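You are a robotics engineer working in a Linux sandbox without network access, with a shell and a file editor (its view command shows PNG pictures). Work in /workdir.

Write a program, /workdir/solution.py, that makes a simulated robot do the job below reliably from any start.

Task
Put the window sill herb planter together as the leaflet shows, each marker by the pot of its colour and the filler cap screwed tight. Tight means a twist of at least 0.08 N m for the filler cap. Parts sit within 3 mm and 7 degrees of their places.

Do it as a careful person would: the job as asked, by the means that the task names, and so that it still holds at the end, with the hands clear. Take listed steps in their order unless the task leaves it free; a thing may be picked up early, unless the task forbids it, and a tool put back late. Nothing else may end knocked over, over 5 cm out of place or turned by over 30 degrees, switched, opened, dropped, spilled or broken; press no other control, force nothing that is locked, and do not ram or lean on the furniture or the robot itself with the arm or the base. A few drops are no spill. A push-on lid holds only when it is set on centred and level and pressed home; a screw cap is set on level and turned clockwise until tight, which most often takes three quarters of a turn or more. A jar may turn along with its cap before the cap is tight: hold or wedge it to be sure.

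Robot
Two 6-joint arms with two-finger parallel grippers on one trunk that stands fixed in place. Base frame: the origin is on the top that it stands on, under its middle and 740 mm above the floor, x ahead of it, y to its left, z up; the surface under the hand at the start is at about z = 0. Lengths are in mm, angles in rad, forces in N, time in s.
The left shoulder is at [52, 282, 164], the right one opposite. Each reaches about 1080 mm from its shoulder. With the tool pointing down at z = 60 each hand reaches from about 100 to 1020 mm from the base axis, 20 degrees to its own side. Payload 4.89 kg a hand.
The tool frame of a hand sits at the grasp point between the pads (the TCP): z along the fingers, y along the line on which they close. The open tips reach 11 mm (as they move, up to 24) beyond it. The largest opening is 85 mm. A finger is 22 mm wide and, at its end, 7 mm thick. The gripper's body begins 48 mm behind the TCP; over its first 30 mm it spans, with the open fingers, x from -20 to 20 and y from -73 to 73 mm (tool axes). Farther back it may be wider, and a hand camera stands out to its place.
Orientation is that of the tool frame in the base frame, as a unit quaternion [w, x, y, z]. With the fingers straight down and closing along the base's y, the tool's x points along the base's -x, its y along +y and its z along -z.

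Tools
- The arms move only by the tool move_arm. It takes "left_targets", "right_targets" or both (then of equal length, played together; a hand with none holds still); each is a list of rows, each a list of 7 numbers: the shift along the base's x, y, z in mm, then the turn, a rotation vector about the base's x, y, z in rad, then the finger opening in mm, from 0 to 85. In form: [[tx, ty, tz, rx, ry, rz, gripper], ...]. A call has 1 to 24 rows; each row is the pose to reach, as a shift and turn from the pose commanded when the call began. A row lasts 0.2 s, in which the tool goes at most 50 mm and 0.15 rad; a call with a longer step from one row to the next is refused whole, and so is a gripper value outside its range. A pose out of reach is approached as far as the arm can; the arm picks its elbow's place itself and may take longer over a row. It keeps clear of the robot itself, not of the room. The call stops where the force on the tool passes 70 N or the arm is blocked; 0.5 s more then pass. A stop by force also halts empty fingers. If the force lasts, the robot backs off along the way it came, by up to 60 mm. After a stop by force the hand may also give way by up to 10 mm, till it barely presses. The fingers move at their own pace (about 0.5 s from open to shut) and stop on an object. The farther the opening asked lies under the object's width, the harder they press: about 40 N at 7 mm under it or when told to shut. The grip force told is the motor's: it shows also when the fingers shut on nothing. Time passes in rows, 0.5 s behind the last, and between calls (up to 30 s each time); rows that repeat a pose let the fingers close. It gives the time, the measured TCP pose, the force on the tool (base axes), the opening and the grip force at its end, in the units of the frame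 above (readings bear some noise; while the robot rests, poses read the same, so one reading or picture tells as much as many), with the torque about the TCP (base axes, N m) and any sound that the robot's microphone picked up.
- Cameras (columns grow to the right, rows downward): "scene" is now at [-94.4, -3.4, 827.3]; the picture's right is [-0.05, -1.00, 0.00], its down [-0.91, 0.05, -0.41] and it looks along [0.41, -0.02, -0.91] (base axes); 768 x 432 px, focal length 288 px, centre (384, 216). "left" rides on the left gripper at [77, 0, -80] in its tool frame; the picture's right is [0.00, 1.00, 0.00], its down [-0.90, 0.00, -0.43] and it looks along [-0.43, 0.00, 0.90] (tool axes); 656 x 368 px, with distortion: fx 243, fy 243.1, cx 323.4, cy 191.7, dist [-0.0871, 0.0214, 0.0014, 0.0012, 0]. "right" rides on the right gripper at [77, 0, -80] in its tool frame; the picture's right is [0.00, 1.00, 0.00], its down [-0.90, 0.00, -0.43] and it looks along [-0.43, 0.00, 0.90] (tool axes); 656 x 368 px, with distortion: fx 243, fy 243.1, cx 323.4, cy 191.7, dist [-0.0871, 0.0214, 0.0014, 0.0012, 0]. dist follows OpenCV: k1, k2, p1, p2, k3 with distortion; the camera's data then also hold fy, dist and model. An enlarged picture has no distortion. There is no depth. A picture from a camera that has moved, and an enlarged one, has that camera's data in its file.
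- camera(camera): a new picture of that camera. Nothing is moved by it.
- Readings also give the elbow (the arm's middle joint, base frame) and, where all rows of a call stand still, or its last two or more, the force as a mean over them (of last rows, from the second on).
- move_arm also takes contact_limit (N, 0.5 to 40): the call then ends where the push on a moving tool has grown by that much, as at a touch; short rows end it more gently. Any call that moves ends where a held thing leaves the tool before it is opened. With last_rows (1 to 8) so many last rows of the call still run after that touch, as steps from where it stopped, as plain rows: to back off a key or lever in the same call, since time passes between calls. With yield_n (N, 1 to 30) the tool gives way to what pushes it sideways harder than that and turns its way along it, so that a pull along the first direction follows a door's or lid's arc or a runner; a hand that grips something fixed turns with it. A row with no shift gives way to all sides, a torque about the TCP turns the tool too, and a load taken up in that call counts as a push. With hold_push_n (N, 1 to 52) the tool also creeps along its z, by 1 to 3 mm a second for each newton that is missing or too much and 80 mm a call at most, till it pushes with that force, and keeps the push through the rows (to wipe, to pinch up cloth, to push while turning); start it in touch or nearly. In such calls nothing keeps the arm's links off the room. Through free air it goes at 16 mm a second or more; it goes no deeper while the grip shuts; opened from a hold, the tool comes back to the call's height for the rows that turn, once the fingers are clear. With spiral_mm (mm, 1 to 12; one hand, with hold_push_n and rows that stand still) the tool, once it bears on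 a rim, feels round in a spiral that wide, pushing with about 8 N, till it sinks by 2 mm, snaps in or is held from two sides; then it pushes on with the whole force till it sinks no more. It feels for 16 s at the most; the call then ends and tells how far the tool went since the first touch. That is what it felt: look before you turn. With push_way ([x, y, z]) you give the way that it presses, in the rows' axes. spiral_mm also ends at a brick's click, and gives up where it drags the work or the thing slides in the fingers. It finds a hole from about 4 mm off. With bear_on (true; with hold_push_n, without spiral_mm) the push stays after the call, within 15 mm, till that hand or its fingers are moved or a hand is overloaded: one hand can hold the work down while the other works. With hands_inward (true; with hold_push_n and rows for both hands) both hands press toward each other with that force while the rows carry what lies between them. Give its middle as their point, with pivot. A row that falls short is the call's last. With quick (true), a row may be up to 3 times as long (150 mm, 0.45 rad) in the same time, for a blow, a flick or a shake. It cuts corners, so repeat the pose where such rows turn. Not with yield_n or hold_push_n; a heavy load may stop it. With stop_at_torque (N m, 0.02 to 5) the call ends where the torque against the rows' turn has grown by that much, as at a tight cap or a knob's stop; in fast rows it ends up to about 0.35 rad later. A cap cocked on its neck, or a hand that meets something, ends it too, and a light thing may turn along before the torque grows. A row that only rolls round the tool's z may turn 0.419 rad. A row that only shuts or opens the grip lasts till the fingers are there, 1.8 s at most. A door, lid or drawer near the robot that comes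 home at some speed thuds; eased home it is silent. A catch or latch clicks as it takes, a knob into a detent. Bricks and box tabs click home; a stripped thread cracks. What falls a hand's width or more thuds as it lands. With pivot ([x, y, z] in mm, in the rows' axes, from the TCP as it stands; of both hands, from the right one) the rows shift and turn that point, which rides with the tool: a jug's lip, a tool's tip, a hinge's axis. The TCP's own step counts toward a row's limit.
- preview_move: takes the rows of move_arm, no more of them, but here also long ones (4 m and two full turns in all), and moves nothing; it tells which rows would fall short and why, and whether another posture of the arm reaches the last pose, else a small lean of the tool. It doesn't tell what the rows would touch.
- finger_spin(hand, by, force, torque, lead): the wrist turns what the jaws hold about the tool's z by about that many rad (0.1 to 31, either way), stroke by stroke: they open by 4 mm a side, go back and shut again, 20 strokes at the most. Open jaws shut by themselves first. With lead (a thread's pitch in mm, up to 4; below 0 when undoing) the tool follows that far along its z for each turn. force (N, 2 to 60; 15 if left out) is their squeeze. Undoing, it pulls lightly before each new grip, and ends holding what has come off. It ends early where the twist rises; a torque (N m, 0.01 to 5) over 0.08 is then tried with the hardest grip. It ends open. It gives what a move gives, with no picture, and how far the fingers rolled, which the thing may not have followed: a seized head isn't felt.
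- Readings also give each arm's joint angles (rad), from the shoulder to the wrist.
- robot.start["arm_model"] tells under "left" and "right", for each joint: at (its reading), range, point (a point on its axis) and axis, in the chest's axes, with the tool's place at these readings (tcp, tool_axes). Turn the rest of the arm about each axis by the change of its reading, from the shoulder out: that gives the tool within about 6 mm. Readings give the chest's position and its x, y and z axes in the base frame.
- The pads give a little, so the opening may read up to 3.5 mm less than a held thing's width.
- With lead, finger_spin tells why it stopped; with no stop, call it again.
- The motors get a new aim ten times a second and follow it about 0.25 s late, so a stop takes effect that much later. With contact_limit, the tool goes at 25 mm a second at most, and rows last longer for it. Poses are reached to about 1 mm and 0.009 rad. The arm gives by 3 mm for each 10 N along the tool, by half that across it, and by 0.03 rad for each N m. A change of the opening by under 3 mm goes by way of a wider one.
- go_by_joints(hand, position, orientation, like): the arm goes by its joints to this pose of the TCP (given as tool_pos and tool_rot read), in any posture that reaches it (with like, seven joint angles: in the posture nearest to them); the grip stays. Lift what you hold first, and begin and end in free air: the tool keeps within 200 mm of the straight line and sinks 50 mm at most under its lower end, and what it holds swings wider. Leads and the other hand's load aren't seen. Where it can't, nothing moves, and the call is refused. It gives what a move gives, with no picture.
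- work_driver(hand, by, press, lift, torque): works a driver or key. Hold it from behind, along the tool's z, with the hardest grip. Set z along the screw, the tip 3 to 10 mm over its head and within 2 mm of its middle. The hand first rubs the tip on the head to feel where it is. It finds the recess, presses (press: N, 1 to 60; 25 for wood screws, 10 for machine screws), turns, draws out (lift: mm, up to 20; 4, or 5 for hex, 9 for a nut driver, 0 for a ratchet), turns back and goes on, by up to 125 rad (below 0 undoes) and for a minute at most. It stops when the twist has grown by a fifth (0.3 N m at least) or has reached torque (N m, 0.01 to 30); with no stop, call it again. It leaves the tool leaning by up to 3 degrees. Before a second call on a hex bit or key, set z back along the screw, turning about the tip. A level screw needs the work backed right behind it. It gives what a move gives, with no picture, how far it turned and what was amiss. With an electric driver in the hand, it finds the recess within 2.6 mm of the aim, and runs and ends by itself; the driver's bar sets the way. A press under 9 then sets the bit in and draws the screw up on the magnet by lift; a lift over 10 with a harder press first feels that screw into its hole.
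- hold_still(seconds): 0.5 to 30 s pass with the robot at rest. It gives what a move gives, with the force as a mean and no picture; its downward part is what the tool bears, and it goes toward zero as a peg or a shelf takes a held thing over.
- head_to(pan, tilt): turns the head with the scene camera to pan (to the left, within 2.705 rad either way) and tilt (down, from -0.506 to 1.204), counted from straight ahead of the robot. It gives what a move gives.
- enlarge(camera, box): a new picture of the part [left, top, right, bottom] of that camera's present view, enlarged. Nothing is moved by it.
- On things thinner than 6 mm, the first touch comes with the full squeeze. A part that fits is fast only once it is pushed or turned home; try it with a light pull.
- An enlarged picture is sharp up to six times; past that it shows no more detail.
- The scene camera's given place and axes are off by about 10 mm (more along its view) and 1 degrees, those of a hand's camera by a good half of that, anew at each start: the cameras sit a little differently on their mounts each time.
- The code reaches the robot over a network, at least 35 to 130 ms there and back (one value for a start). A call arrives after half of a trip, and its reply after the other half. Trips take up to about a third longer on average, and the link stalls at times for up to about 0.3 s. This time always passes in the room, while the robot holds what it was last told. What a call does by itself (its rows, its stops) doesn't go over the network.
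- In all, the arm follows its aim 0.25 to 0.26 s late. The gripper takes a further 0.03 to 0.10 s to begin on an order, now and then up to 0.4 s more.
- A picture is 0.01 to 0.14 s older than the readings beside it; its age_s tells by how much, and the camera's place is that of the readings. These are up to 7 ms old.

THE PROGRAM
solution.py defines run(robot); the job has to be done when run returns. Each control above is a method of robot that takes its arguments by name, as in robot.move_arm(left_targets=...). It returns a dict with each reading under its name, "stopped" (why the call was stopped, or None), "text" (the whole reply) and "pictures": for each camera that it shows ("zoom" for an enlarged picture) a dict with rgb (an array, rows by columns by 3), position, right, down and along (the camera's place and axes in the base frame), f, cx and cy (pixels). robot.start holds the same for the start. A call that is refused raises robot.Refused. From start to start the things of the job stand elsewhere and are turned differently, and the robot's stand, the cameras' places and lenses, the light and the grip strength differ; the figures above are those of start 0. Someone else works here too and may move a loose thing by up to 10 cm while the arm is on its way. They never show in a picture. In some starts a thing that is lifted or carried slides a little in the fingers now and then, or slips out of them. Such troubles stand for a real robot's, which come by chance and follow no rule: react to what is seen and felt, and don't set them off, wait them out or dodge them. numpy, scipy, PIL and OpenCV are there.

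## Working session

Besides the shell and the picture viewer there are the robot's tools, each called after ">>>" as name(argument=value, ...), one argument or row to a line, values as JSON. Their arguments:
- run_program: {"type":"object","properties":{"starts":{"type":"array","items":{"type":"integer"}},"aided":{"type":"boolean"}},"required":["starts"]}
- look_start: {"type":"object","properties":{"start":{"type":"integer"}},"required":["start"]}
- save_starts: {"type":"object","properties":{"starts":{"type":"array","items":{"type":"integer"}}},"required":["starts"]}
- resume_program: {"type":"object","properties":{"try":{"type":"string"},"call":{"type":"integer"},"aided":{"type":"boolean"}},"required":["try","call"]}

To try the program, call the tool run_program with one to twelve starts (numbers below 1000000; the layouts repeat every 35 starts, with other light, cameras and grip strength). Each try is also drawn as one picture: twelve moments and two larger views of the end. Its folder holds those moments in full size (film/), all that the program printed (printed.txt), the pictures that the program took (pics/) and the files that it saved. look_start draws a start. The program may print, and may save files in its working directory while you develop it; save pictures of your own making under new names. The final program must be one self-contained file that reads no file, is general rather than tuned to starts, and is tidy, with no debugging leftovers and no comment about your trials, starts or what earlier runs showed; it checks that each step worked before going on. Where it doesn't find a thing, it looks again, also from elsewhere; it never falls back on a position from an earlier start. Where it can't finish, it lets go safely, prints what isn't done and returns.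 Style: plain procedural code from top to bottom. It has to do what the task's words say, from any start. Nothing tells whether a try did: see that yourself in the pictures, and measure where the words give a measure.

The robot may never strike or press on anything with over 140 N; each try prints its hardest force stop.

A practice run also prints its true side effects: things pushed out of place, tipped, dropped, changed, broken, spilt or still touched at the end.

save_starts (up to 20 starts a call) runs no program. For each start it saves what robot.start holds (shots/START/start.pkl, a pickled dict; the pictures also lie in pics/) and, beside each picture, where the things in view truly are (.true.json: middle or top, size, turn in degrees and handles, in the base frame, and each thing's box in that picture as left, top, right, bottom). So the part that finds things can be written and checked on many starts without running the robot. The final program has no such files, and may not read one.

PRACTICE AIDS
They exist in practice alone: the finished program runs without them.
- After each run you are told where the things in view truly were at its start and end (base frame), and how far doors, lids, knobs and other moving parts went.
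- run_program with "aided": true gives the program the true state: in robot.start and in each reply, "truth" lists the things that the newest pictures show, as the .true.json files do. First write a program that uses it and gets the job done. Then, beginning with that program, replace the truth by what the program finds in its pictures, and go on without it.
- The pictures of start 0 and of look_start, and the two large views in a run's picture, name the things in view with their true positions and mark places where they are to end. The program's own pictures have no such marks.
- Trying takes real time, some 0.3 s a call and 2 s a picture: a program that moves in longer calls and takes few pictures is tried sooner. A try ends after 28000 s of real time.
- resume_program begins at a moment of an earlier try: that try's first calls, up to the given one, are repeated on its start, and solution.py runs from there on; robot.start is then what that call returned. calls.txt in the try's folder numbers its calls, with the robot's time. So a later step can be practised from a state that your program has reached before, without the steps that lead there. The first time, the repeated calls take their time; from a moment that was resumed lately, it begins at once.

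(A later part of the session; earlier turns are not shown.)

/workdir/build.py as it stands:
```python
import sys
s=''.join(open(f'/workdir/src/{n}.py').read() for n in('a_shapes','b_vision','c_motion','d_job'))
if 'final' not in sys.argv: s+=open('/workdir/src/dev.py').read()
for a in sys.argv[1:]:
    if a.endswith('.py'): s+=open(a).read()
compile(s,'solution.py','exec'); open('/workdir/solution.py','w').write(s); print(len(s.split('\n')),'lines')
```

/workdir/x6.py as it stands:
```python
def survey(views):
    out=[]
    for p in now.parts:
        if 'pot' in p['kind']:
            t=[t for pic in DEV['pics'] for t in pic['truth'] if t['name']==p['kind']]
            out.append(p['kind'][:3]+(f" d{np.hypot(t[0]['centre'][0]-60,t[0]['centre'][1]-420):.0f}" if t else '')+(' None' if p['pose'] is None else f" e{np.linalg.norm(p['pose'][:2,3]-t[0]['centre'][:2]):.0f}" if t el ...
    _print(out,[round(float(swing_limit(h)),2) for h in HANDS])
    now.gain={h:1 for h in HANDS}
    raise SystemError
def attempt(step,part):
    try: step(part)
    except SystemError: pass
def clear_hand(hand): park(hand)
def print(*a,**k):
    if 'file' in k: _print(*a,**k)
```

```bash
cd /workdir; python3 build.py x6.py; cat src/a_shapes.py | head -220
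```

```text
1714 lines
"""Puts the window sill herb planter together in the order of its leaflet.

Lengths are in mm, angles in rad, and poses are 4 x 4 matrices in the base frame.
Every part is a dict with its kind and its pose as last seen by a hand camera.
"""
from types import SimpleNamespace

import cv2
import numpy as np
from scipy.spatial.transform import Rotation

HANDS = ("left", "right")
HERBS = ("basil", "sage", "chives")
YAWS = np.arange(24) * np.pi / 12
now = SimpleNamespace()


class Trouble(Exception):
    """A step did not work."""


# ---------------------------------------------------------------- poses

def pose_at(x=0.0, y=0.0, z=0.0, yaw=0.0):
    return twist([x, y, z, 0, 0, yaw])


def twist(step):
    """The pose that a shift and a rotation vector describe."""
    pose = np.eye(4)
    pose[:3, :3] = Rotation.from_rotvec(step[3:]).as_matrix()
    pose[:3, 3] = step[:3]
    return pose


def inverse(pose):
    return np.linalg.inv(pose)


def apply(pose, points):
    return np.asarray(points, float) @ pose[:3, :3].T + pose[:3, 3]


def shifted(pose, x=0.0, y=0.0, z=0.0):
    return pose_at(x, y, z) @ pose


def turn_between(first, second):
    return Rotation.from_matrix(second[:3, :3] @ first[:3, :3].T).as_rotvec()


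def distance(first, second):
    return np.linalg.norm(first[:3, 3] - second[:3, 3])


def yaw_of(pose):
    return np.arctan2(pose[1, 0], pose[0, 0])


def tilt_of(pose):
    return np.arccos(np.clip(pose[2, 2], -1, 1))


def wrap(angle):
    return (angle + np.pi) % (2 * np.pi) - np.pi


def ramp(value, low, high):
    return np.clip((value - low) / (high - low), 0, 1)


# ---------------------------------------------------------------- shapes

def spaced(low, high, gap):
    return np.linspace(low, high, int(np.ceil((high - low) / gap)) + 1)


def circle(radius, z, x=0.0, y=0.0, count=48):
    angle = np.arange(count) * 2 * np.pi / count
    return np.column_stack([x + radius * np.cos(angle), y + radius * np.sin(angle), np.full(count, z)])


def cone(foot_radius, top_radius, foot, top, x=0.0, y=0.0):
    """Points on the skin of an upright, cut-off cone."""
    return np.vstack([circle(np.interp(z, (foot, top), (foot_radius, top_radius)), z, x, y)
                      for z in spaced(foot, top, 10)])


def block(length, width, foot, top):
    """Points on the sides and the top of a box."""
    grid = np.meshgrid(spaced(-length / 2, length / 2, 8), spaced(-width / 2, width / 2, 8), spaced(foot, top, 10))
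    x, y, z = (axis.ravel() for axis in grid)
    return np.column_stack([x, y, z])[(abs(x) == length / 2) | (abs(y) == width / 2) | (z == top)]


def round_hole(radius, z, x=0.0, y=0.0, count=32):
    """Points on the edge of a hole, each with the way that leads off the material."""
    points = circle(radius, z, x, y, count)
    return np.hstack([points, ([x, y, z] - points) / radius])


def round_top(radius, z):
    return round_hole(radius, z) * [1, 1, 1, -1, -1, 1]


def square_edge(length, width, z, x=0.0, y=0.0, outward=1, gap=7, share=0.92):
    """Points on the edge of a rectangle, each with the way that leads off the material."""
    rows = []
    for side in (-1, 1):
        rows += [[x + u, y + side * width / 2, z, 0, side * outward, 0]
                 for u in spaced(-length / 2, length / 2, gap) * share]
        rows += [[x + side * length / 2, y + v, z, side * outward, 0, 0]
                 for v in spaced(-width / 2, width / 2, gap / 2) * share]
    return np.array(rows)


# Places on the lid, from the middle of its top, and on the holder, from the middle of its foot.
HERB_X = {"basil": -106, "sage": -30, "chives": 46}
POT_Y, SLOT_Y, GAUGE, NECK = 10, -34, (113, 26), (113, -18)
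LID_TOP = 72
MARKER_SOCKETS = {"chives": (-55, -30, 10), "basil": (0, -30, 10), "sage": (55, -30, 10)}
TUBE_SOCKET, STICK_SOCKET = (-35, 30, 8), (35, 30, 8)

LID_PLATE, LID_NECK = block(300, 100, -6, 0), cone(11.4, 11.4, 0, 12, *NECK)
LID_EDGES = np.vstack([square_edge(300, 100, 0), round_hole(8.4, 0, *GAUGE, count=20)]
                      + [round_hole(23.4, 0, x, POT_Y) for x in HERB_X.values()]
                      + [square_edge(12.8, 4.4, 0, x, SLOT_Y, -1, gap=4, share=0.6) for x in HERB_X.values()])

# body: convex pieces whose silhouette has the colour; extra: pieces that only take room;
# edges: sharp edges and the measure that falls across them.
SHAPES = {
    "trough": dict(colour="white", body=[], extra=[block(300, 100, 0, 66)],
                   edges=(square_edge(300, 100, 66, share=0.8), "bright")),
    "lid": dict(colour="wood", body=[], extra=[LID_PLATE, block(291, 91, -13, -6), LID_NECK],
                edges=(LID_EDGES, "bright")),
    "seated lid": dict(colour="tan", body=[LID_PLATE], extra=[LID_NECK], edges=(LID_EDGES, "bright")),
    "holder": dict(colour="wood", body=[block(170, 110, 0, 28)], extra=[]),
    "cap": dict(colour="bluish", body=[cone(15.9, 15.9, 0, 16)], extra=[], edges=(round_top(15.8, 16), "glossy")),
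    "tube": dict(colour="pale", body=[np.vstack([circle(6.6, 0), cone(7.7, 7.7, 4, 53)]), cone(10.4, 10.4, 53, 81)],
                 extra=[], edges=(np.vstack([round_hole(4.6, 81), round_top(10.2, 81)]), "glossy")),
    "stick": dict(colour="red", body=[cone(3.9, 3.9, 0, 77), np.vstack([circle(4, 77), cone(6.2, 6.2, 80, 95)])],
                  extra=[]),
    "cup": dict(colour="dark", body=[cone(18, 23, 0, 44), cone(26, 26, 44, 59)], extra=[],
                edges=(round_hole(20.5, 59, count=64), "lit")),
}
for herb, colour, height in zip(HERBS, ("green", "purple", "yellowish"), (102, 102, 114)):
    SHAPES[herb + " pot"] = dict(colour=colour, body=[cone(15, 20, 0, 50), cone(23, 23, 50, 64)],
                                 extra=[cone(14, 18, 66, height)], edges=(round_hole(20.2, 63.5, count=48), "lit"))
    SHAPES[herb + " marker"] = dict(colour=colour, body=[block(12, 4, 0, 18), block(34, 4, 18, 40)], extra=[])


def askew(part):
    return tilt_of(part["pose"]) > 0.12


def shape_of(part):
    if part["kind"] == "tube" and part["pose"][2, 3] < (20 if askew(part) else 4):
        return dict(SHAPES["tube"], colour="mint")
    return SHAPES["seated lid" if part["kind"] == "lid" and part.get("seated") else part["kind"]]


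def lying_pose(kind):
    """The part at rest on its side, with its middle over the origin."""
    rests = []
    for slope in np.linspace(0, 0.2, 11):
        pose = twist([0, 0, 0, np.pi / 2 - slope, 0, 0])
        points = apply(pose, np.vstack(SHAPES[kind]["body"]))
        (x, y, z), floor = points.mean(axis=0), points[:, 2].min()
        rests.append((z - floor, shifted(pose, -x, -y, -floor)))
    return min(rests, key=lambda rest: rest[0])[1]


def pieces(part):
    shape = shape_of(part)
    return [apply(part["pose"], piece) for piece in shape["body"] + shape["extra"]]


def skin(part):
    return np.vstack(pieces(part))


def middle_of(part):
    return apply(part["pose"], np.vstack(SHAPES[part["kind"]]["body"]).mean(axis=0))


def own_skin(part):
    return skin(dict(part, pose=np.eye(4)))


def fingertip(opening):
    """How far the fingertips reach beyond the TCP."""
    return np.sqrt(57.5 ** 2 - (opening / 2 - 5.5) ** 2) - 33


def hand_boxes(opening):
    """The gripper, its camera and the wrist as boxes in the tool frame: rows of lowest and highest corner."""
    tip, inner = fingertip(opening), opening / 2
    finger = np.array([[[-11, inner, tip - 8], [11, inner + 7.5, tip]],
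                       [[-11, inner, tip - 30], [11, inner + 15, tip - 8]],
                       [[-15, inner, tip - 46], [15, inner + 22, tip - 30]],
                       [[-20, 0, -78], [20, max(62, inner + 32), tip - 46]]])
    finger[3, 0, 1] = 0.7 * inner
    mirrored = np.sort(finger * [1, -1, 1], axis=1)
    rest = [[[-20, -45, -78], [20, 45, -48]], [[-44, -44, -190], [44, 44, -78]],
            [[44, -24, -115], [97, 24, -62]], [[-62, -62, -300], [62, 62, -190]]]
    return np.vstack([finger, mirrored, rest])


def box_corners(box):
    return np.array(np.meshgrid(*box.T)).reshape(3, -1).T
```

>>> run_program(
  starts=[20],
  aided=true,
)

```text
start 20: the program ran to its end; ended at 25 s after 13 calls; force stops 0; side effects: none; picture: runs/035_start20/film.png
truly, at the start (base frame, mm): planter trough middle [415.0, -37.0, 33.0], turned -85.0 degrees; planter lid middle [165.0, 4.0, 13.0], turned 109.0 degrees; wick cup middle [511.0, 380.0, 30.0], turned -50.0 degrees; basil pot middle [152.0, 294.0, 51.0], turned -82.0 degrees; basil marker middle [379.0, -333.0, 30.0], turned -87.0 degrees; wick cup middle [325.0, 283.0, 30.0], turned -9.0 degrees; sage pot middle [429.0, 166.0, 51.0], turned 165.0 degrees; sage marker middle [381.0, -388.0, 30.0], turned -87.0 degrees; wick cup middle [417.0, 335.0, 30.0], turned -34.0 degrees; chives pot middle [316.0, 166.0, 54.0], turned -80.0 degrees; chives marker middle [376.0, -278.0, 30.0], turned -87.0 degrees; gauge tube middle [437.0, -295.0, 49.0], turned -87.0 degrees; float stick middle [440.0, -365.0, 56.0], turned -87.0 degrees; filler cap middle [185.0, -269.0, 8.0], turned 97.0 degrees; door panel middle [296.0, 497.0, 74.0], turned -90.0 degrees; leaflet middle [601.0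, 6.0, 133.0], turned -91.0 degrees
truly, at the end (base frame, mm): planter trough middle [415.0, -37.0, 33.0], turned -85.0 degrees; planter lid middle [165.0, 4.0, 13.0], turned 109.0 degrees; wick cup middle [511.0, 380.0, 30.0], turned -50.0 degrees; basil marker middle [379.0, -333.0, 30.0], turned -87.0 degrees; wick cup middle [325.0, 283.0, 30.0], turned -9.0 degrees; sage pot middle [429.0, 166.0, 51.0], turned 165.0 degrees; sage marker middle [381.0, -388.0, 30.0], turned -87.0 degrees; wick cup middle [417.0, 335.0, 30.0], turned -34.0 degrees; chives pot middle [316.0, 166.0, 54.0], turned -80.0 degrees; chives marker middle [376.0, -278.0, 30.0], turned -87.0 degrees; gauge tube middle [437.0, -295.0, 49.0], turned -87.0 degrees; float stick middle [440.0, -365.0, 56.0], turned -87.0 degrees; filler cap middle [185.0, -269.0, 8.0], turned 97.0 degrees; parts holder middle [409.0, -331.0, 14.0], turned -87.0 degrees
['chi d361 e4', 'sag d448 e5', 'bas d156 e2'] [0.09, 3.14]
```

>>> run_program(
  starts=[3520,3555,2,5,7],
  aided=true,
)

```text
start 3520: the program ran to its end; ended at 26 s after 13 calls; force stops 0; side effects: none; picture: runs/036_start3520/film.png
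truly, at the start (base frame, mm): planter trough middle [415.0, -37.0, 33.0], turned -85.0 degrees; planter lid middle [165.0, 4.0, 13.0], turned 109.0 degrees; wick cup middle [511.0, 380.0, 30.0], turned -50.0 degrees; basil pot middle [152.0, 294.0, 51.0], turned -82.0 degrees; basil marker middle [379.0, -333.0, 30.0], turned -87.0 degrees; wick cup middle [325.0, 283.0, 30.0], turned -9.0 degrees; sage pot middle [429.0, 166.0, 51.0], turned 165.0 degrees; sage marker middle [381.0, -388.0, 30.0], turned -87.0 degrees; wick cup middle [417.0, 335.0, 30.0], turned -34.0 degrees; chives pot middle [316.0, 166.0, 54.0], turned -80.0 degrees; chives marker middle [376.0, -278.0, 30.0], turned -87.0 degrees; gauge tube middle [437.0, -295.0, 49.0], turned -87.0 degrees; float stick middle [440.0, -365.0, 56.0], turned -87.0 degrees; filler cap middle [185.0, -269.0, 8.0], turned 97.0 degrees; leaflet middle [601.0, 6.0, 133.0], turned -91.0 degrees; parts holder middle [409.0, -331.0, 14.0], turned -87.0 degrees
truly, at the end (base frame, mm): planter trough middle [415.0, -37.0, 33.0], turned -85.0 degrees; planter lid middle [165.0, 4.0, 13.0], turned 109.0 degrees; wick cup middle [511.0, 380.0, 30.0], turned -50.0 degrees; basil pot middle [152.0, 294.0, 51.0], turned -82.0 degrees; basil marker middle [379.0, -333.0, 30.0], turned -87.0 degrees; wick cup middle [325.0, 283.0, 30.0], turned -9.0 degrees; sage pot middle [429.0, 166.0, 51.0], turned 165.0 degrees; sage marker middle [381.0, -388.0, 30.0], turned -87.0 degrees; wick cup middle [417.0, 335.0, 30.0], turned -34.0 degrees; chives pot middle [316.0, 166.0, 54.0], turned -80.0 degrees; chives marker middle [376.0, -278.0, 30.0], turned -87.0 degrees; gauge tube middle [437.0, -295.0, 49.0], turned -87.0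 degrees; float stick middle [440.0, -365.0, 56.0], turned -87.0 degrees; filler cap middle [185.0, -269.0, 8.0], turned 97.0 degrees; parts holder middle [409.0, -331.0, 14.0], turned -87.0 degrees
['chi d361 e4', 'sag d448 e3', 'bas d156 e7'] [0.15, 3.14]

start 3555: the program ran to its end; ended at 26 s after 13 calls; force stops 0; side effects: none; picture: runs/036_start3555/film.png
truly, at the start (base frame, mm): planter trough middle [415.0, -37.0, 33.0], turned -85.0 degrees; planter lid middle [165.0, 4.0, 13.0], turned 109.0 degrees; wick cup middle [511.0, 380.0, 30.0], turned -50.0 degrees; basil pot middle [152.0, 294.0, 51.0], turned -82.0 degrees; basil marker middle [379.0, -333.0, 30.0], turned -87.0 degrees; wick cup middle [325.0, 283.0, 30.0], turned -9.0 degrees; sage pot middle [429.0, 166.0, 51.0], turned 165.0 degrees; sage marker middle [381.0, -388.0, 30.0], turned -87.0 degrees; wick cup middle [417.0, 335.0, 30.0], turned -34.0 degrees; chives pot middle [316.0, 166.0, 54.0], turned -80.0 degrees; chives marker middle [376.0, -278.0, 30.0], turned -87.0 degrees; gauge tube middle [437.0, -295.0, 49.0], turned -87.0 degrees; float stick middle [440.0, -365.0, 56.0], turned -87.0 degrees; filler cap middle [185.0, -269.0, 8.0], turned 97.0 degrees; leaflet middle [601.0, 6.0, 133.0], turned -91.0 degrees; parts holder middle [409.0, -331.0, 14.0], turned -87.0 degrees
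truly, at the end (base frame, mm): planter trough middle [415.0, -37.0, 33.0], turned -85.0 degrees; planter lid middle [165.0, 4.0, 13.0], turned 109.0 degrees; wick cup middle [511.0, 380.0, 30.0], turned -50.0 degrees; basil pot middle [152.0, 294.0, 51.0], turned -82.0 degrees; basil marker middle [379.0, -333.0, 30.0], turned -87.0 degrees; wick cup middle [325.0, 283.0, 30.0], turned -9.0 degrees; sage pot middle [429.0, 166.0, 51.0], turned 165.0 degrees; sage marker middle [381.0, -388.0, 30.0], turned -87.0 degrees; wick cup middle [417.0, 335.0, 30.0], turned -34.0 degrees; chives pot middle [316.0, 166.0, 54.0], turned -80.0 degrees; chives marker middle [376.0, -278.0, 30.0], turned -87.0 degrees; gauge tube middle [437.0, -295.0, 49.0], turned -87.0 degrees; float stick middle [440.0, -365.0, 56.0], turned -87.0 degrees; filler cap middle [185.0, -269.0, 8.0], turned 97.0 degrees; parts holder middle [409.0, -331.0, 14.0], turned -87.0 degrees
['chi d361 e4', 'sag d448 e5', 'bas d156 e6'] [0.12, 3.14]

start 2: the program ran to its end; ended at 25 s after 13 calls; force stops 0; side effects: none; picture: runs/036_start2/film.png
truly, at the start (base frame, mm): planter trough middle [395.0, -20.0, 33.0], turned -67.0 degrees; planter lid middle [178.0, -47.0, 13.0], turned -87.0 degrees; wick cup middle [471.0, 287.0, 30.0], turned 101.0 degrees; basil pot middle [219.0, 281.0, 51.0], turned 67.0 degrees; basil marker middle [317.0, -297.0, 30.0], turned -79.0 degrees; wick cup middle [386.0, 444.0, 30.0], turned 152.0 degrees; sage pot middle [405.0, 202.0, 51.0], turned -145.0 degrees; sage marker middle [327.0, -351.0, 30.0], turned -79.0 degrees; wick cup middle [138.0, 173.0, 30.0], turned -19.0 degrees; chives pot middle [308.0, 288.0, 54.0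], turned 160.0 degrees; chives marker middle [307.0, -243.0, 30.0], turned -79.0 degrees; gauge tube middle [370.0, -252.0, 49.0], turned -79.0 degrees; float stick middle [383.0, -321.0, 56.0], turned -79.0 degrees; filler cap middle [206.0, -267.0, 8.0], turned -166.0 degrees; leaflet middle [624.0, -32.0, 133.0], turned -89.0 degrees; door panel middle [296.0, 497.0, 74.0], turned -90.0 degrees
truly, at the end (base frame, mm): planter trough middle [395.0, -20.0, 33.0], turned -67.0 degrees; planter lid middle [178.0, -47.0, 13.0], turned -87.0 degrees; wick cup middle [471.0, 287.0, 30.0], turned 101.0 degrees; basil pot middle [219.0, 281.0, 51.0], turned 67.0 degrees; basil marker middle [317.0, -297.0, 30.0], turned -79.0 degrees; wick cup middle [386.0, 444.0, 30.0], turned 152.0 degrees; sage pot middle [405.0, 202.0, 51.0], turned -145.0 degrees; sage marker middle [327.0, -351.0, 30.0], turned -79.0 degrees; wick cup middle [138.0, 173.0, 30.0], turned -19.0 degrees; chives pot middle [308.0, 288.0, 54.0], turned 160.0 degrees; chives marker middle [307.0, -243.0, 30.0], turned -79.0 degrees; gauge tube middle [370.0, -252.0, 49.0], turned -79.0 degrees; float stick middle [383.0, -321.0, 56.0], turned -79.0 degrees; filler cap middle [206.0, -267.0, 8.0], turned -166.0 degrees; door panel middle [296.0, 497.0, 74.0], turned -90.0 degrees; name plate middle [221.0, 497.0, 33.0], turned -90.0 degrees
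['chi d281 e7', 'sag d408 e8', 'bas d211 e8'] [3.14, 3.14]

start 5: the program ran to its end; ended at 23 s after 13 calls; force stops 0; side effects: none; picture: runs/036_start5/film.png
truly, at the start (base frame, mm): planter trough middle [423.0, -14.0, 33.0], turned -88.0 degrees; planter lid middle [128.0, -96.0, 13.0], turned 96.0 degrees; wick cup middle [108.0, 235.0, 30.0], turned 126.0 degrees; basil pot middle [251.0, 324.0, 51.0], turned 14.0 degrees; basil marker middle [331.0, -350.0, 30.0], turned -68.0 degrees; wick cup middle [188.0, 132.0, 30.0], turned 104.0 degrees; sage pot middle [421.0, 246.0, 51.0], turned -35.0 degrees; sage marker middle [352.0, -401.0, 30.0], turned -68.0 degrees; wick cup middle [435.0, 423.0, 30.0], turned -104.0 degrees; chives pot middle [327.0, 338.0, 54.0], turned 110.0 degrees; chives marker middle [310.0, -300.0, 30.0], turned -68.0 degrees; gauge tube middle [374.0, -295.0, 49.0], turned -68.0 degrees; float stick middle [400.0, -360.0, 56.0], turned -68.0 degrees; filler cap middle [230.0, -252.0, 8.0], turned 73.0 degrees; leaflet middle [619.0, -61.0, 133.0], turned -87.0 degrees; door panel middle [296.0, 497.0, 74.0], turned -90.0 degrees
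truly, at the end (base frame, mm): planter trough middle [423.0, -14.0, 33.0], turned -88.0 degrees; planter lid middle [128.0, -96.0, 13.0], turned 96.0 degrees; wick cup middle [108.0, 235.0, 30.0], turned 126.0 degrees; basil pot middle [251.0, 324.0, 51.0], turned 14.0 degrees; basil marker middle [331.0, -350.0, 30.0], turned -68.0 degrees; wick cup middle [188.0, 132.0, 30.0], turned 104.0 degrees; sage pot middle [421.0, 246.0, 51.0], turned -35.0 degrees; sage marker middle [352.0, -401.0, 30.0], turned -68.0 degrees; wick cup middle [435.0, 423.0, 30.0], turned -104.0 degrees; chives pot middle [327.0, 338.0, 54.0], turned 110.0 degrees; chives marker middle [310.0, -300.0, 30.0], turned -68.0 degrees; gauge tube middle [374.0, -295.0, 49.0], turned -68.0 degrees; float stick middle [400.0, -360.0, 56.0], turned -68.0 degrees; filler cap middle [230.0, -252.0, 8.0], turned 73.0 degrees; door panel middle [296.0, 497.0, 74.0], turned -90.0 degrees; name plate middle [221.0, 497.0, 33.0], turned -90.0 degrees
['chi d279 e6', 'sag d401 e8', 'bas d214 e5'] [0.71, 3.14]

start 7: the program ran to its end; ended at 25 s after 13 calls; force stops 0; side effects: none; picture: runs/036_start7/film.png
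truly, at the start (base frame, mm): planter trough middle [392.0, 67.0, 33.0], turned -95.0 degrees; planter lid middle [233.0, 11.0, 13.0], turned 94.0 degrees; wick cup middle [210.0, 236.0, 30.0], turned 117.0 degrees; basil pot middle [324.0, 435.0, 51.0], turned 51.0 degrees; basil marker middle [389.0, -244.0, 30.0], turned -93.0 degrees; sage pot middle [382.0, 354.0, 51.0], turned 93.0 degrees; sage marker middle [387.0, -299.0, 30.0], turned -93.0 degrees; wick cup middle [460.0, 423.0, 30.0], turned -114.0 degrees; chives pot middle [594.0, 322.0, 54.0], turned 95.0 degrees; chives marker middle [392.0, -189.0, 30.0], turned -93.0 degrees; gauge tube middle [451.0, -212.0, 49.0], turned -93.0 degrees; float stick middle [448.0, -282.0, 56.0], turned -93.0 degrees; filler cap middle [257.0, -204.0, 8.0], turned -103.0 degrees; leaflet middle [615.0, 46.0, 133.0], turned -87.0 degrees; parts holder middle [419.0, -246.0, 14.0], turned -93.0 degrees; leaflet middle [505.0, 822.0, 133.0], turned -90.0 degrees
truly, at the end (base frame, mm): planter trough middle [392.0, 67.0, 33.0], turned -95.0 degrees; planter lid middle [233.0, 11.0, 13.0], turned 94.0 degrees; wick cup middle [210.0, 236.0, 30.0], turned 117.0 degrees; basil pot middle [324.0, 435.0, 51.0], turned 51.0 degrees; basil marker middle [389.0, -244.0, 30.0], turned -93.0 degrees; wick cup middle [225.0, 349.0, 30.0], turned -119.0 degrees; sage pot middle [382.0, 354.0, 51.0], turned 93.0 degrees; sage marker middle [387.0, -299.0, 30.0], turned -93.0 degrees; wick cup middle [460.0, 423.0, 30.0], turned -114.0 degrees; chives pot middle [594.0, 322.0, 54.0], turned 95.0 degrees; chives marker middle [392.0, -189.0, 30.0], turned -93.0 degrees; gauge tube middle [451.0, -212.0, 49.0], turned -93.0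 degrees; float stick middle [448.0, -282.0, 56.0], turned -93.0 degrees; filler cap middle [257.0, -204.0, 8.0], turned -103.0 degrees; door panel middle [296.0, 597.0, 74.0], turned -90.0 degrees; name plate middle [221.0, 597.0, 33.0], turned -90.0 degrees
['chi d543 e9', 'sag d329 e11', 'bas d264 e12'] [3.14, 3.14]
```

```bash
cd /workdir
python3 build.py
```

```text
1699 lines
```

>>> run_program(
  starts=[20,3520],
  aided=true,
)

```text
start 20: the program ran to its end; ended at 521 s after 409 calls; force stops 0; side effects: none; picture: runs/037_start20/film.png
truly, at the start (base frame, mm): planter trough middle [415.0, -37.0, 33.0], turned -85.0 degrees; planter lid middle [165.0, 4.0, 13.0], turned 109.0 degrees; wick cup middle [511.0, 380.0, 30.0], turned -50.0 degrees; basil pot middle [152.0, 294.0, 51.0], turned -82.0 degrees; basil marker middle [379.0, -333.0, 30.0], turned -87.0 degrees; wick cup middle [325.0, 283.0, 30.0], turned -9.0 degrees; sage pot middle [429.0, 166.0, 51.0], turned 165.0 degrees; sage marker middle [381.0, -388.0, 30.0], turned -87.0 degrees; wick cup middle [417.0, 335.0, 30.0], turned -34.0 degrees; chives pot middle [316.0, 166.0, 54.0], turned -80.0 degrees; chives marker middle [376.0, -278.0, 30.0], turned -87.0 degrees; gauge tube middle [437.0, -295.0, 49.0], turned -87.0 degrees; float stick middle [440.0, -365.0, 56.0], turned -87.0 degrees; filler cap middle [185.0, -269.0, 8.0], turned 97.0 degrees; door panel middle [296.0, 497.0, 74.0], turned -90.0 degrees; leaflet middle [601.0, 6.0, 133.0], turned -91.0 degrees
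truly, at the end (base frame, mm): planter trough middle [415.0, -39.0, 33.0], turned -85.0 degrees; planter lid middle [333.0, -386.0, 36.0], turned -60.0 degrees; wick cup middle [511.0, 380.0, 30.0], turned -50.0 degrees; basil pot middle [152.0, 294.0, 51.0], turned -82.0 degrees; basil marker middle [379.0, -333.0, 30.0], turned -86.0 degrees; wick cup middle [325.0, 283.0, 30.0], turned -9.0 degrees; sage pot middle [429.0, 166.0, 51.0], turned 165.0 degrees; wick cup middle [417.0, 335.0, 30.0], turned -34.0 degrees; chives pot middle [316.0, 166.0, 54.0], turned -80.0 degrees; chives marker middle [376.0, -278.0, 30.0], turned -87.0 degrees; gauge tube middle [437.0, -295.0, 49.0], turned -87.0 degrees; float stick middle [440.0, -365.0, 56.0], turned -87.0 degrees; filler cap middle [188.0, -266.0, 8.0], turned 87.0 degrees; parts holder middle [409.0, -331.0, 14.0], turned -87.0 degrees
lid: the lid left the fingers
cap: the lid is no longer where it was seen
cap: the lid was not found
cap: the lid was not found
cap: the lid was not found
cap: the lid is no longer where it was seen
cap: the lid was not found
cap: the lid was not found
cap: the lid was not found
cap: the lid was not found
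Not done: putting in the cap
Not done: screwing tight the cap
Not done: putting in the tube
Not done: putting in the stick
Not done: putting in the cup
Not done: putting in the cup
Not done: putting in the cup
Not done: putting in the basil pot
Not done: putting in the sage pot
Not done: putting in the chives pot
Not done: putting in the chives marker
Not done: putting in the sage marker
Not done: putting in the basil marker

start 3520: the program ran to its end; ended at 566 s after 484 calls; force stops 0; side effects: none; picture: runs/037_start3520/film.png
truly, at the start (base frame, mm): planter trough middle [415.0, -37.0, 33.0], turned -85.0 degrees; planter lid middle [165.0, 4.0, 13.0], turned 109.0 degrees; wick cup middle [511.0, 380.0, 30.0], turned -50.0 degrees; basil pot middle [152.0, 294.0, 51.0], turned -82.0 degrees; basil marker middle [379.0, -333.0, 30.0], turned -87.0 degrees; wick cup middle [325.0, 283.0, 30.0], turned -9.0 degrees; sage pot middle [429.0, 166.0, 51.0], turned 165.0 degrees; sage marker middle [381.0, -388.0, 30.0], turned -87.0 degrees; wick cup middle [417.0, 335.0, 30.0], turned -34.0 degrees; chives pot middle [316.0, 166.0, 54.0], turned -80.0 degrees; chives marker middle [376.0, -278.0, 30.0], turned -87.0 degrees; gauge tube middle [437.0, -295.0, 49.0], turned -87.0 degrees; float stick middle [440.0, -365.0, 56.0], turned -87.0 degrees; filler cap middle [185.0, -269.0, 8.0], turned 97.0 degrees; leaflet middle [601.0, 6.0, 133.0], turned -91.0 degrees; parts holder middle [409.0, -331.0, 14.0], turned -87.0 degrees
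truly, at the end (base frame, mm): planter trough middle [415.0, -38.0, 33.0], turned -85.0 degrees; planter lid middle [415.0, -38.0, 72.0], turned -85.0 degrees; wick cup middle [429.0, -83.0, 57.0], turned -160.0 degrees; basil pot middle [418.0, 69.0, 87.0], turned 136.0 degrees; basil marker middle [373.0, 65.0, 74.0], turned -85.0 degrees; wick cup middle [417.0, 69.0, 57.0], turned -56.0 degrees; sage pot middle [424.0, -7.0, 87.0], turned -169.0 degrees; sage marker middle [379.0, -10.0, 74.0], turned -85.0 degrees; wick cup middle [423.0, -7.0, 57.0], turned -85.0 degrees; chives pot middle [429.0, -82.0, 90.0], turned -96.0 degrees; chives marker middle [386.0, -86.0, 74.0], turned -85.0 degrees; gauge tube middle [450.0, -149.0, 60.0], turned -42.0 degrees; float stick middle [449.0, -149.0, 72.0], turned -76.0 degrees; filler cap middle [407.0, -152.0, 80.0], turned 8.0 degrees; door panel middle [296.0, 497.0, 74.0], turned -90.0 degrees; panel holder middle [261.0, 497.0, 14.0], turned -90.0 degrees
The planter is put together.
```

```bash
cd /workdir; grep -v preview runs/037_start20/dev.txt | cut -c1-260 | head -90
```

```text
[0 0s] INSTALL lid
[8 13s] GLANCE [('chives pot', array([315.5, 169.9])), ('sage pot', array([427.5, 171.3])), ('basil pot', array([149.9, 294. ]))] limits [0.09, 3.14]
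[24 43s]  found lid err [10.7  2.9] dfoot -0.0 dyaw -0.2 tilt 0.0/0 true [165.0, 4.0, 13.0]
[31 55s]  mount left 0.85 [ 0.9  3.5 -1.7] [ 2.5  2.7 10.1] lid [164.4   4.8] 109.21
[39 70s]  mount right 0.96 [ 5.7  2.  -7.9] [ 6.9  3.7 -1.4] lid [164.2   4. ] 109.09
[39 70s]  found lid err [-1.6  0.6] dfoot -0.0 dyaw 0.1 tilt 0.0/0 true [165.0, 4.0, 13.0]
[39 70s]  found trough err [-1.3 -1.5] dfoot -0.0 dyaw 179.8 tilt 0.0/0 true [415.0, -37.0, 33.0]
[39 70s]  found holder err [-1.4 -0.3] dfoot -0.0 dyaw -0.6 tilt 0.0/0 true [409.0, -331.0, 14.0]
[39 70s]  found cap err [-1.1  1.4] dfoot -0.0 tilt 0.0/0 true [185.0, -269.0, 8.0]
[39 70s]  found chives pot err [-0.   0.8] dfoot -0.0 tilt 0.0/0 true [316.0, 166.0, 54.0]
[39 70s]  found sage pot err [-0.6  0.1] dfoot -0.0 tilt 0.0/0 true [429.0, 166.0, 51.0]
[39 70s]  found basil pot err [ 0.5 -0.6] dfoot -0.0 tilt 0.0/0 true [152.0, 294.0, 51.0]
[39 70s]  found cup err [-0.3 -1.5] dfoot -0.0 tilt 0.0/0 true [511.0, 380.0, 30.0]
[39 70s]  found cup err [-0.1  0.9] dfoot -0.0 tilt 0.0/0 true [417.0, 335.0, 30.0]
[39 70s]  found cup err [0.3 0.5] dfoot -0.0 tilt 0.0/0 true [325.0, 283.0, 30.0]
[39 70s]  plan lid [163.4   4.6  13. ] right (8, 10, -3) yaw 90 lean 0
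[41 85s]   look r lid OK [0.92] moved [ 0.8 -1.4  0. ] err [-0.8 -0.8] dfoot -0.0 dyaw 0.1 tilt 0.0/0 true [165.0, 4.0, 13.0] # 16
[43 86s]   look r lid OK [0.93] moved [0.1 0.5 0. ] err [-0.8 -0.3] dfoot -0.0 dyaw 0.1 tilt 0.0/0 true [165.0, 4.0, 13.0] # 17
[44 86s]     move_arm r {'contact_limit': 5} [152.5   7.9  25.4] w 62.4 F [0.5, 0.5, 0.4] [] 
[47 90s]   hold lid [0.81] w 31.0 moved [-0.4 -0.2  0.6] err [-0.4 -0.4] dfoot 0.2 dyaw -0.0 tilt 0.2/0 true [164.0, 3.0, 43.0] # 18
[48 91s]   gripped 31.0 20.3
[49 91s]     move_arm r {} [254.3 -10.3 326. ] w 0.1 F [0.9, -0.1, -0.2] ['heard: thud', 'stopped in row 16 (right hand): the held thing left the tool; the commanded pose is now the measured one'] 
[49 96s] SAY lid: the lid left the fingers
[49 96s] INSTALL lid
[51 100s]   look r lid FAIL [0.25] moved [-1.  -0.1 -4.8] err [205.7 -27.5] dfoot 53.4 dyaw -155.5 tilt 0.4/0 true [207.0, -11.0, 13.0] # 19
[53 102s]   look r lid FAIL [0.39] moved [ 2.   0.1 -7.7] err [208.7 -27.4] dfoot 48.8 dyaw -154.8 tilt 1.0/0 true [207.0, -11.0, 13.0] # 20
[55 104s]   look r lid FAIL [0.4] moved [ 1.2  1.1 -6.1] err [207.8 -26.4] dfoot 51.4 dyaw -155.5 tilt 0.9/0 true [207.0, -11.0, 13.0] # 21
[69 130s]  found lid err [-1.2  0.5] dfoot -0.0 dyaw 0.0 tilt 0.0/0 true [207.0, -11.0, 13.0]
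[69 130s]  found trough err [-1.4 -1.2] dfoot -0.0 dyaw 179.8 tilt 0.0/0 true [415.0, -37.0, 33.0]
[69 130s]  found holder err [-2.1 -0.6] dfoot -0.0 dyaw -0.5 tilt 0.0/0 true [409.0, -331.0, 14.0]
[69 130s]  found cap err [-0.5  1.8] dfoot -0.0 tilt 0.0/0 true [185.0, -269.0, 8.0]
[69 130s]  found chives pot err [-0.1  0.7] dfoot -0.0 tilt 0.0/0 true [316.0, 166.0, 54.0]
[69 130s]  found sage pot err [-0.9  0.1] dfoot -0.0 tilt 0.0/0 true [429.0, 166.0, 51.0]
[69 130s]  found basil pot err [ 0.4 -0.4] dfoot -0.0 tilt 0.0/0 true [152.0, 294.0, 51.0]
[69 130s]  found cup err [-0.4 -1.2] dfoot -0.0 tilt 0.0/0 true [511.0, 380.0, 30.0]
[69 130s]  found cup err [0.3 0.4] dfoot -0.0 tilt 0.0/0 true [325.0, 283.0, 30.0]
[69 130s]  found cup err [-0.   0.8] dfoot -0.0 tilt 0.0/0 true [417.0, 335.0, 30.0]
[71 148s]  plan lid [205.8 -10.5  13. ] right (8, 10, -3) yaw 90 lean 0
[74 154s]   look r lid OK [0.93] moved [ 0.3 -1.  -0. ] err [-0.9 -0.5] dfoot -0.0 dyaw 0.0 tilt 0.0/0 true [207.0, -11.0, 13.0] # 28
[76 155s]   look r lid OK [0.92] moved [0.2 0.4 0. ] err [-0.7 -0.1] dfoot -0.0 dyaw -0.0 tilt 0.0/0 true [207.0, -11.0, 13.0] # 29
[78 156s]     move_arm r {'contact_limit': 5} [200.4  -0.2  26. ] w 61.7 F [0.2, 0.4, 0.5] [] 
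[81 160s]   hold lid [0.87] w 30.8 moved [ 0.4 -0.3  0.4] err [0.1 0. ] dfoot -0.3 dyaw 0.1 tilt 0.2/0 true [206.0, -11.0, 42.0] # 30
[82 161s]   gripped 30.8 21.1
[85 168s]   hold lid [0.85] w 30.4 moved [-0.8 -0.9 -0.5] err [-0.5 -0.6] dfoot 0.4 dyaw -0.7 tilt 0.2/0 true [439.0, -37.0, 195.0] # 31
[86 168s]   look r trough OK [1.0] moved [ 0.   0.4 -0. ] err [-1.4 -0.8] dfoot -0.0 dyaw 179.8 tilt 0.0/0 true [415.0, -37.0, 33.0] # 32
[86 168s]   goal [424.8 -44.2  85.5] yaw 5
[88 170s]     move_arm r {'contact_limit': 4} [424.4 -44.4  95. ] w 30.4 F [0.3, -0.1, -1.6] [] 
[89 172s]     move_arm r {'contact_limit': 4} [425.  -44.3  85.4] w 30.4 F [-0.6, -0.2, -0.5] [] TOUCH
[93 178s]   look r lid OK [0.99] moved [-0.  -0.   0.5] err [-0.2 -1. ] dfoot 0.3 dyaw -0.1 tilt 0.1/0 true [414.0, -37.0, 72.0] # 33
[93 178s] INSTALL cap
[93 178s]  plan cap [ 184.5 -267.2    0. ] right (0, 0, 10) yaw 51 lean 0.26
[95 181s]   look r cap OK [0.91] moved [-0.3 -2.7 -0. ] err [-0.8 -1. ] dfoot -0.0 tilt 0.0/0 true [185.0, -269.0, 8.0] # 34
[97 182s]   look r cap OK [0.89] moved [ 0.1 -0.1 -0. ] err [-0.7 -1. ] dfoot -0.0 tilt 0.0/0 true [185.0, -269.0, 8.0] # 35
[99 183s]     move_arm r {'contact_limit': 5} [ 186.1 -265.7   28.3] w 48.0 F [1.0, 0.0, 0.7] [] 
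[102 188s]   gripped 31.6 20.6
[104 192s]   hold cap [0.83] w 31.6 moved [-0.  -0.9  2.1] err [-1.3  0.1] dfoot -0.9 tilt 11.6/0 true [406.0, -153.0, 124.0] # 36
[105 192s]   look r lid OK [0.99] moved [0.5 0.  0. ] err [ 0.3 -1. ] dfoot -0.0 dyaw -0.1 tilt 0.0/0 true [414.0, -37.0, 72.0] # 37
[105 192s]   goal [ 412.6 -157.1  101.6] yaw -40
[107 193s]     move_arm r {'contact_limit': 4} [ 411.6 -157.5  112.2] w 31.6 F [-0.3, -0.7, 0.8] [] TOUCH
[110 198s]   hold cap [0.87] w 31.6 moved [-0.3 -0.   1.6] err [-1.2  0.6] dfoot 8.1 tilt 0.6/11 true [408.0, -152.0, 122.0] # 38
[111 198s]   look r lid OK [0.98] moved [-0.5  0.1  0. ] err [-0.3 -0.9] dfoot -0.0 dyaw -0.1 tilt 0.0/0 true [414.0, -37.0, 72.0] # 39
[111 198s]   goal [ 411.1 -158.8   99.9] yaw -55
[113 199s]     move_arm r {'contact_limit': 4} [ 411.3 -158.3  108.3] w 31.6 F [0.1, -0.2, 0.1] [] 
[114 200s]     move_arm r {'contact_limit': 4} [ 411.3 -158.3  104.6] w 31.3 F [0.1, 0.0, 0.0] [] TOUCH
[115 202s]     move_arm r {'contact_limit': 9} [ 411.4 -158.1  103.7] w 31.3 F [0.2, 0.7, 0.7] [] TOUCH
[116 203s]     move_arm r {'hold_push_n': 8, 'spiral_mm': 4, 'push_way': [0, 0, -1]} [ 412.3 -159.5  102.9] w 30.5 F [-0.6, 0.3, 0.6] ['the right tool went since the first touch: [1.0, -1.4, -0.8]', 'stopped in row 3 (right hand): it sank and bears again, or i
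[119 210s]   hold cap [0.91] w 30.5 moved [ 0.1 -0.1 -1.7] err [-1.  -0.1] dfoot 0.7 tilt 1.4/0 true [407.0, -152.0, 121.0] # 40
[120 210s]   look r lid FAIL [0.28] moved [-5.4  3.2 -0. ] err [-6.6  3.4] dfoot -33.0 dyaw -0.3 tilt 0.0/1 true [415.0, -38.0, 106.0] # 41
[120 210s] SAY cap: the lid is no longer where it was seen
[120 210s] INSTALL cap
[121 210s]     move_arm r {} [ 349.8 -469.9  340. ] w 30.5 F [0.6, -0.8, -0.3] ['heard: thud'] 
[127 225s]  found lid None
[139 246s]  found lid None
[139 246s] SAY cap: the lid was not found
[139 246s] INSTALL cap
[145 260s]  found lid None
[157 280s]  found lid None
[157 280s] SAY cap: the lid was not found
[157 280s] INSTALL cap
[163 294s]  found lid None
[175 315s]  found lid None
[175 315s] SAY cap: the lid was not found
[175 315s] INSTALL cap
[181 329s]  found lid None
[193 350s]  found lid err [-67.4 921.4] dfoot 63.0 dyaw -30.2 tilt 0.0/36 true [333.0, -386.0, 36.0]
[197 362s]   hold cap [0.84] w 30.5 moved [ 0.4 -0.6  2.4] err [-0.3  0.2] dfoot 3.8 tilt 0.3/1 true [248.0, 422.0, 123.0] # 78
[198 362s]   look r lid FAIL [0.25] moved [ 4.9  0.3 -0. ] err [-62.6 921.7] dfoot 63.0 dyaw -30.0 tilt 0.0/36 true [333.0, -386.0, 36.0] # 79
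[198 362s] SAY cap: the lid is no longer where it was seen
[198 362s] INSTALL cap
[206 379s]  found lid None
```

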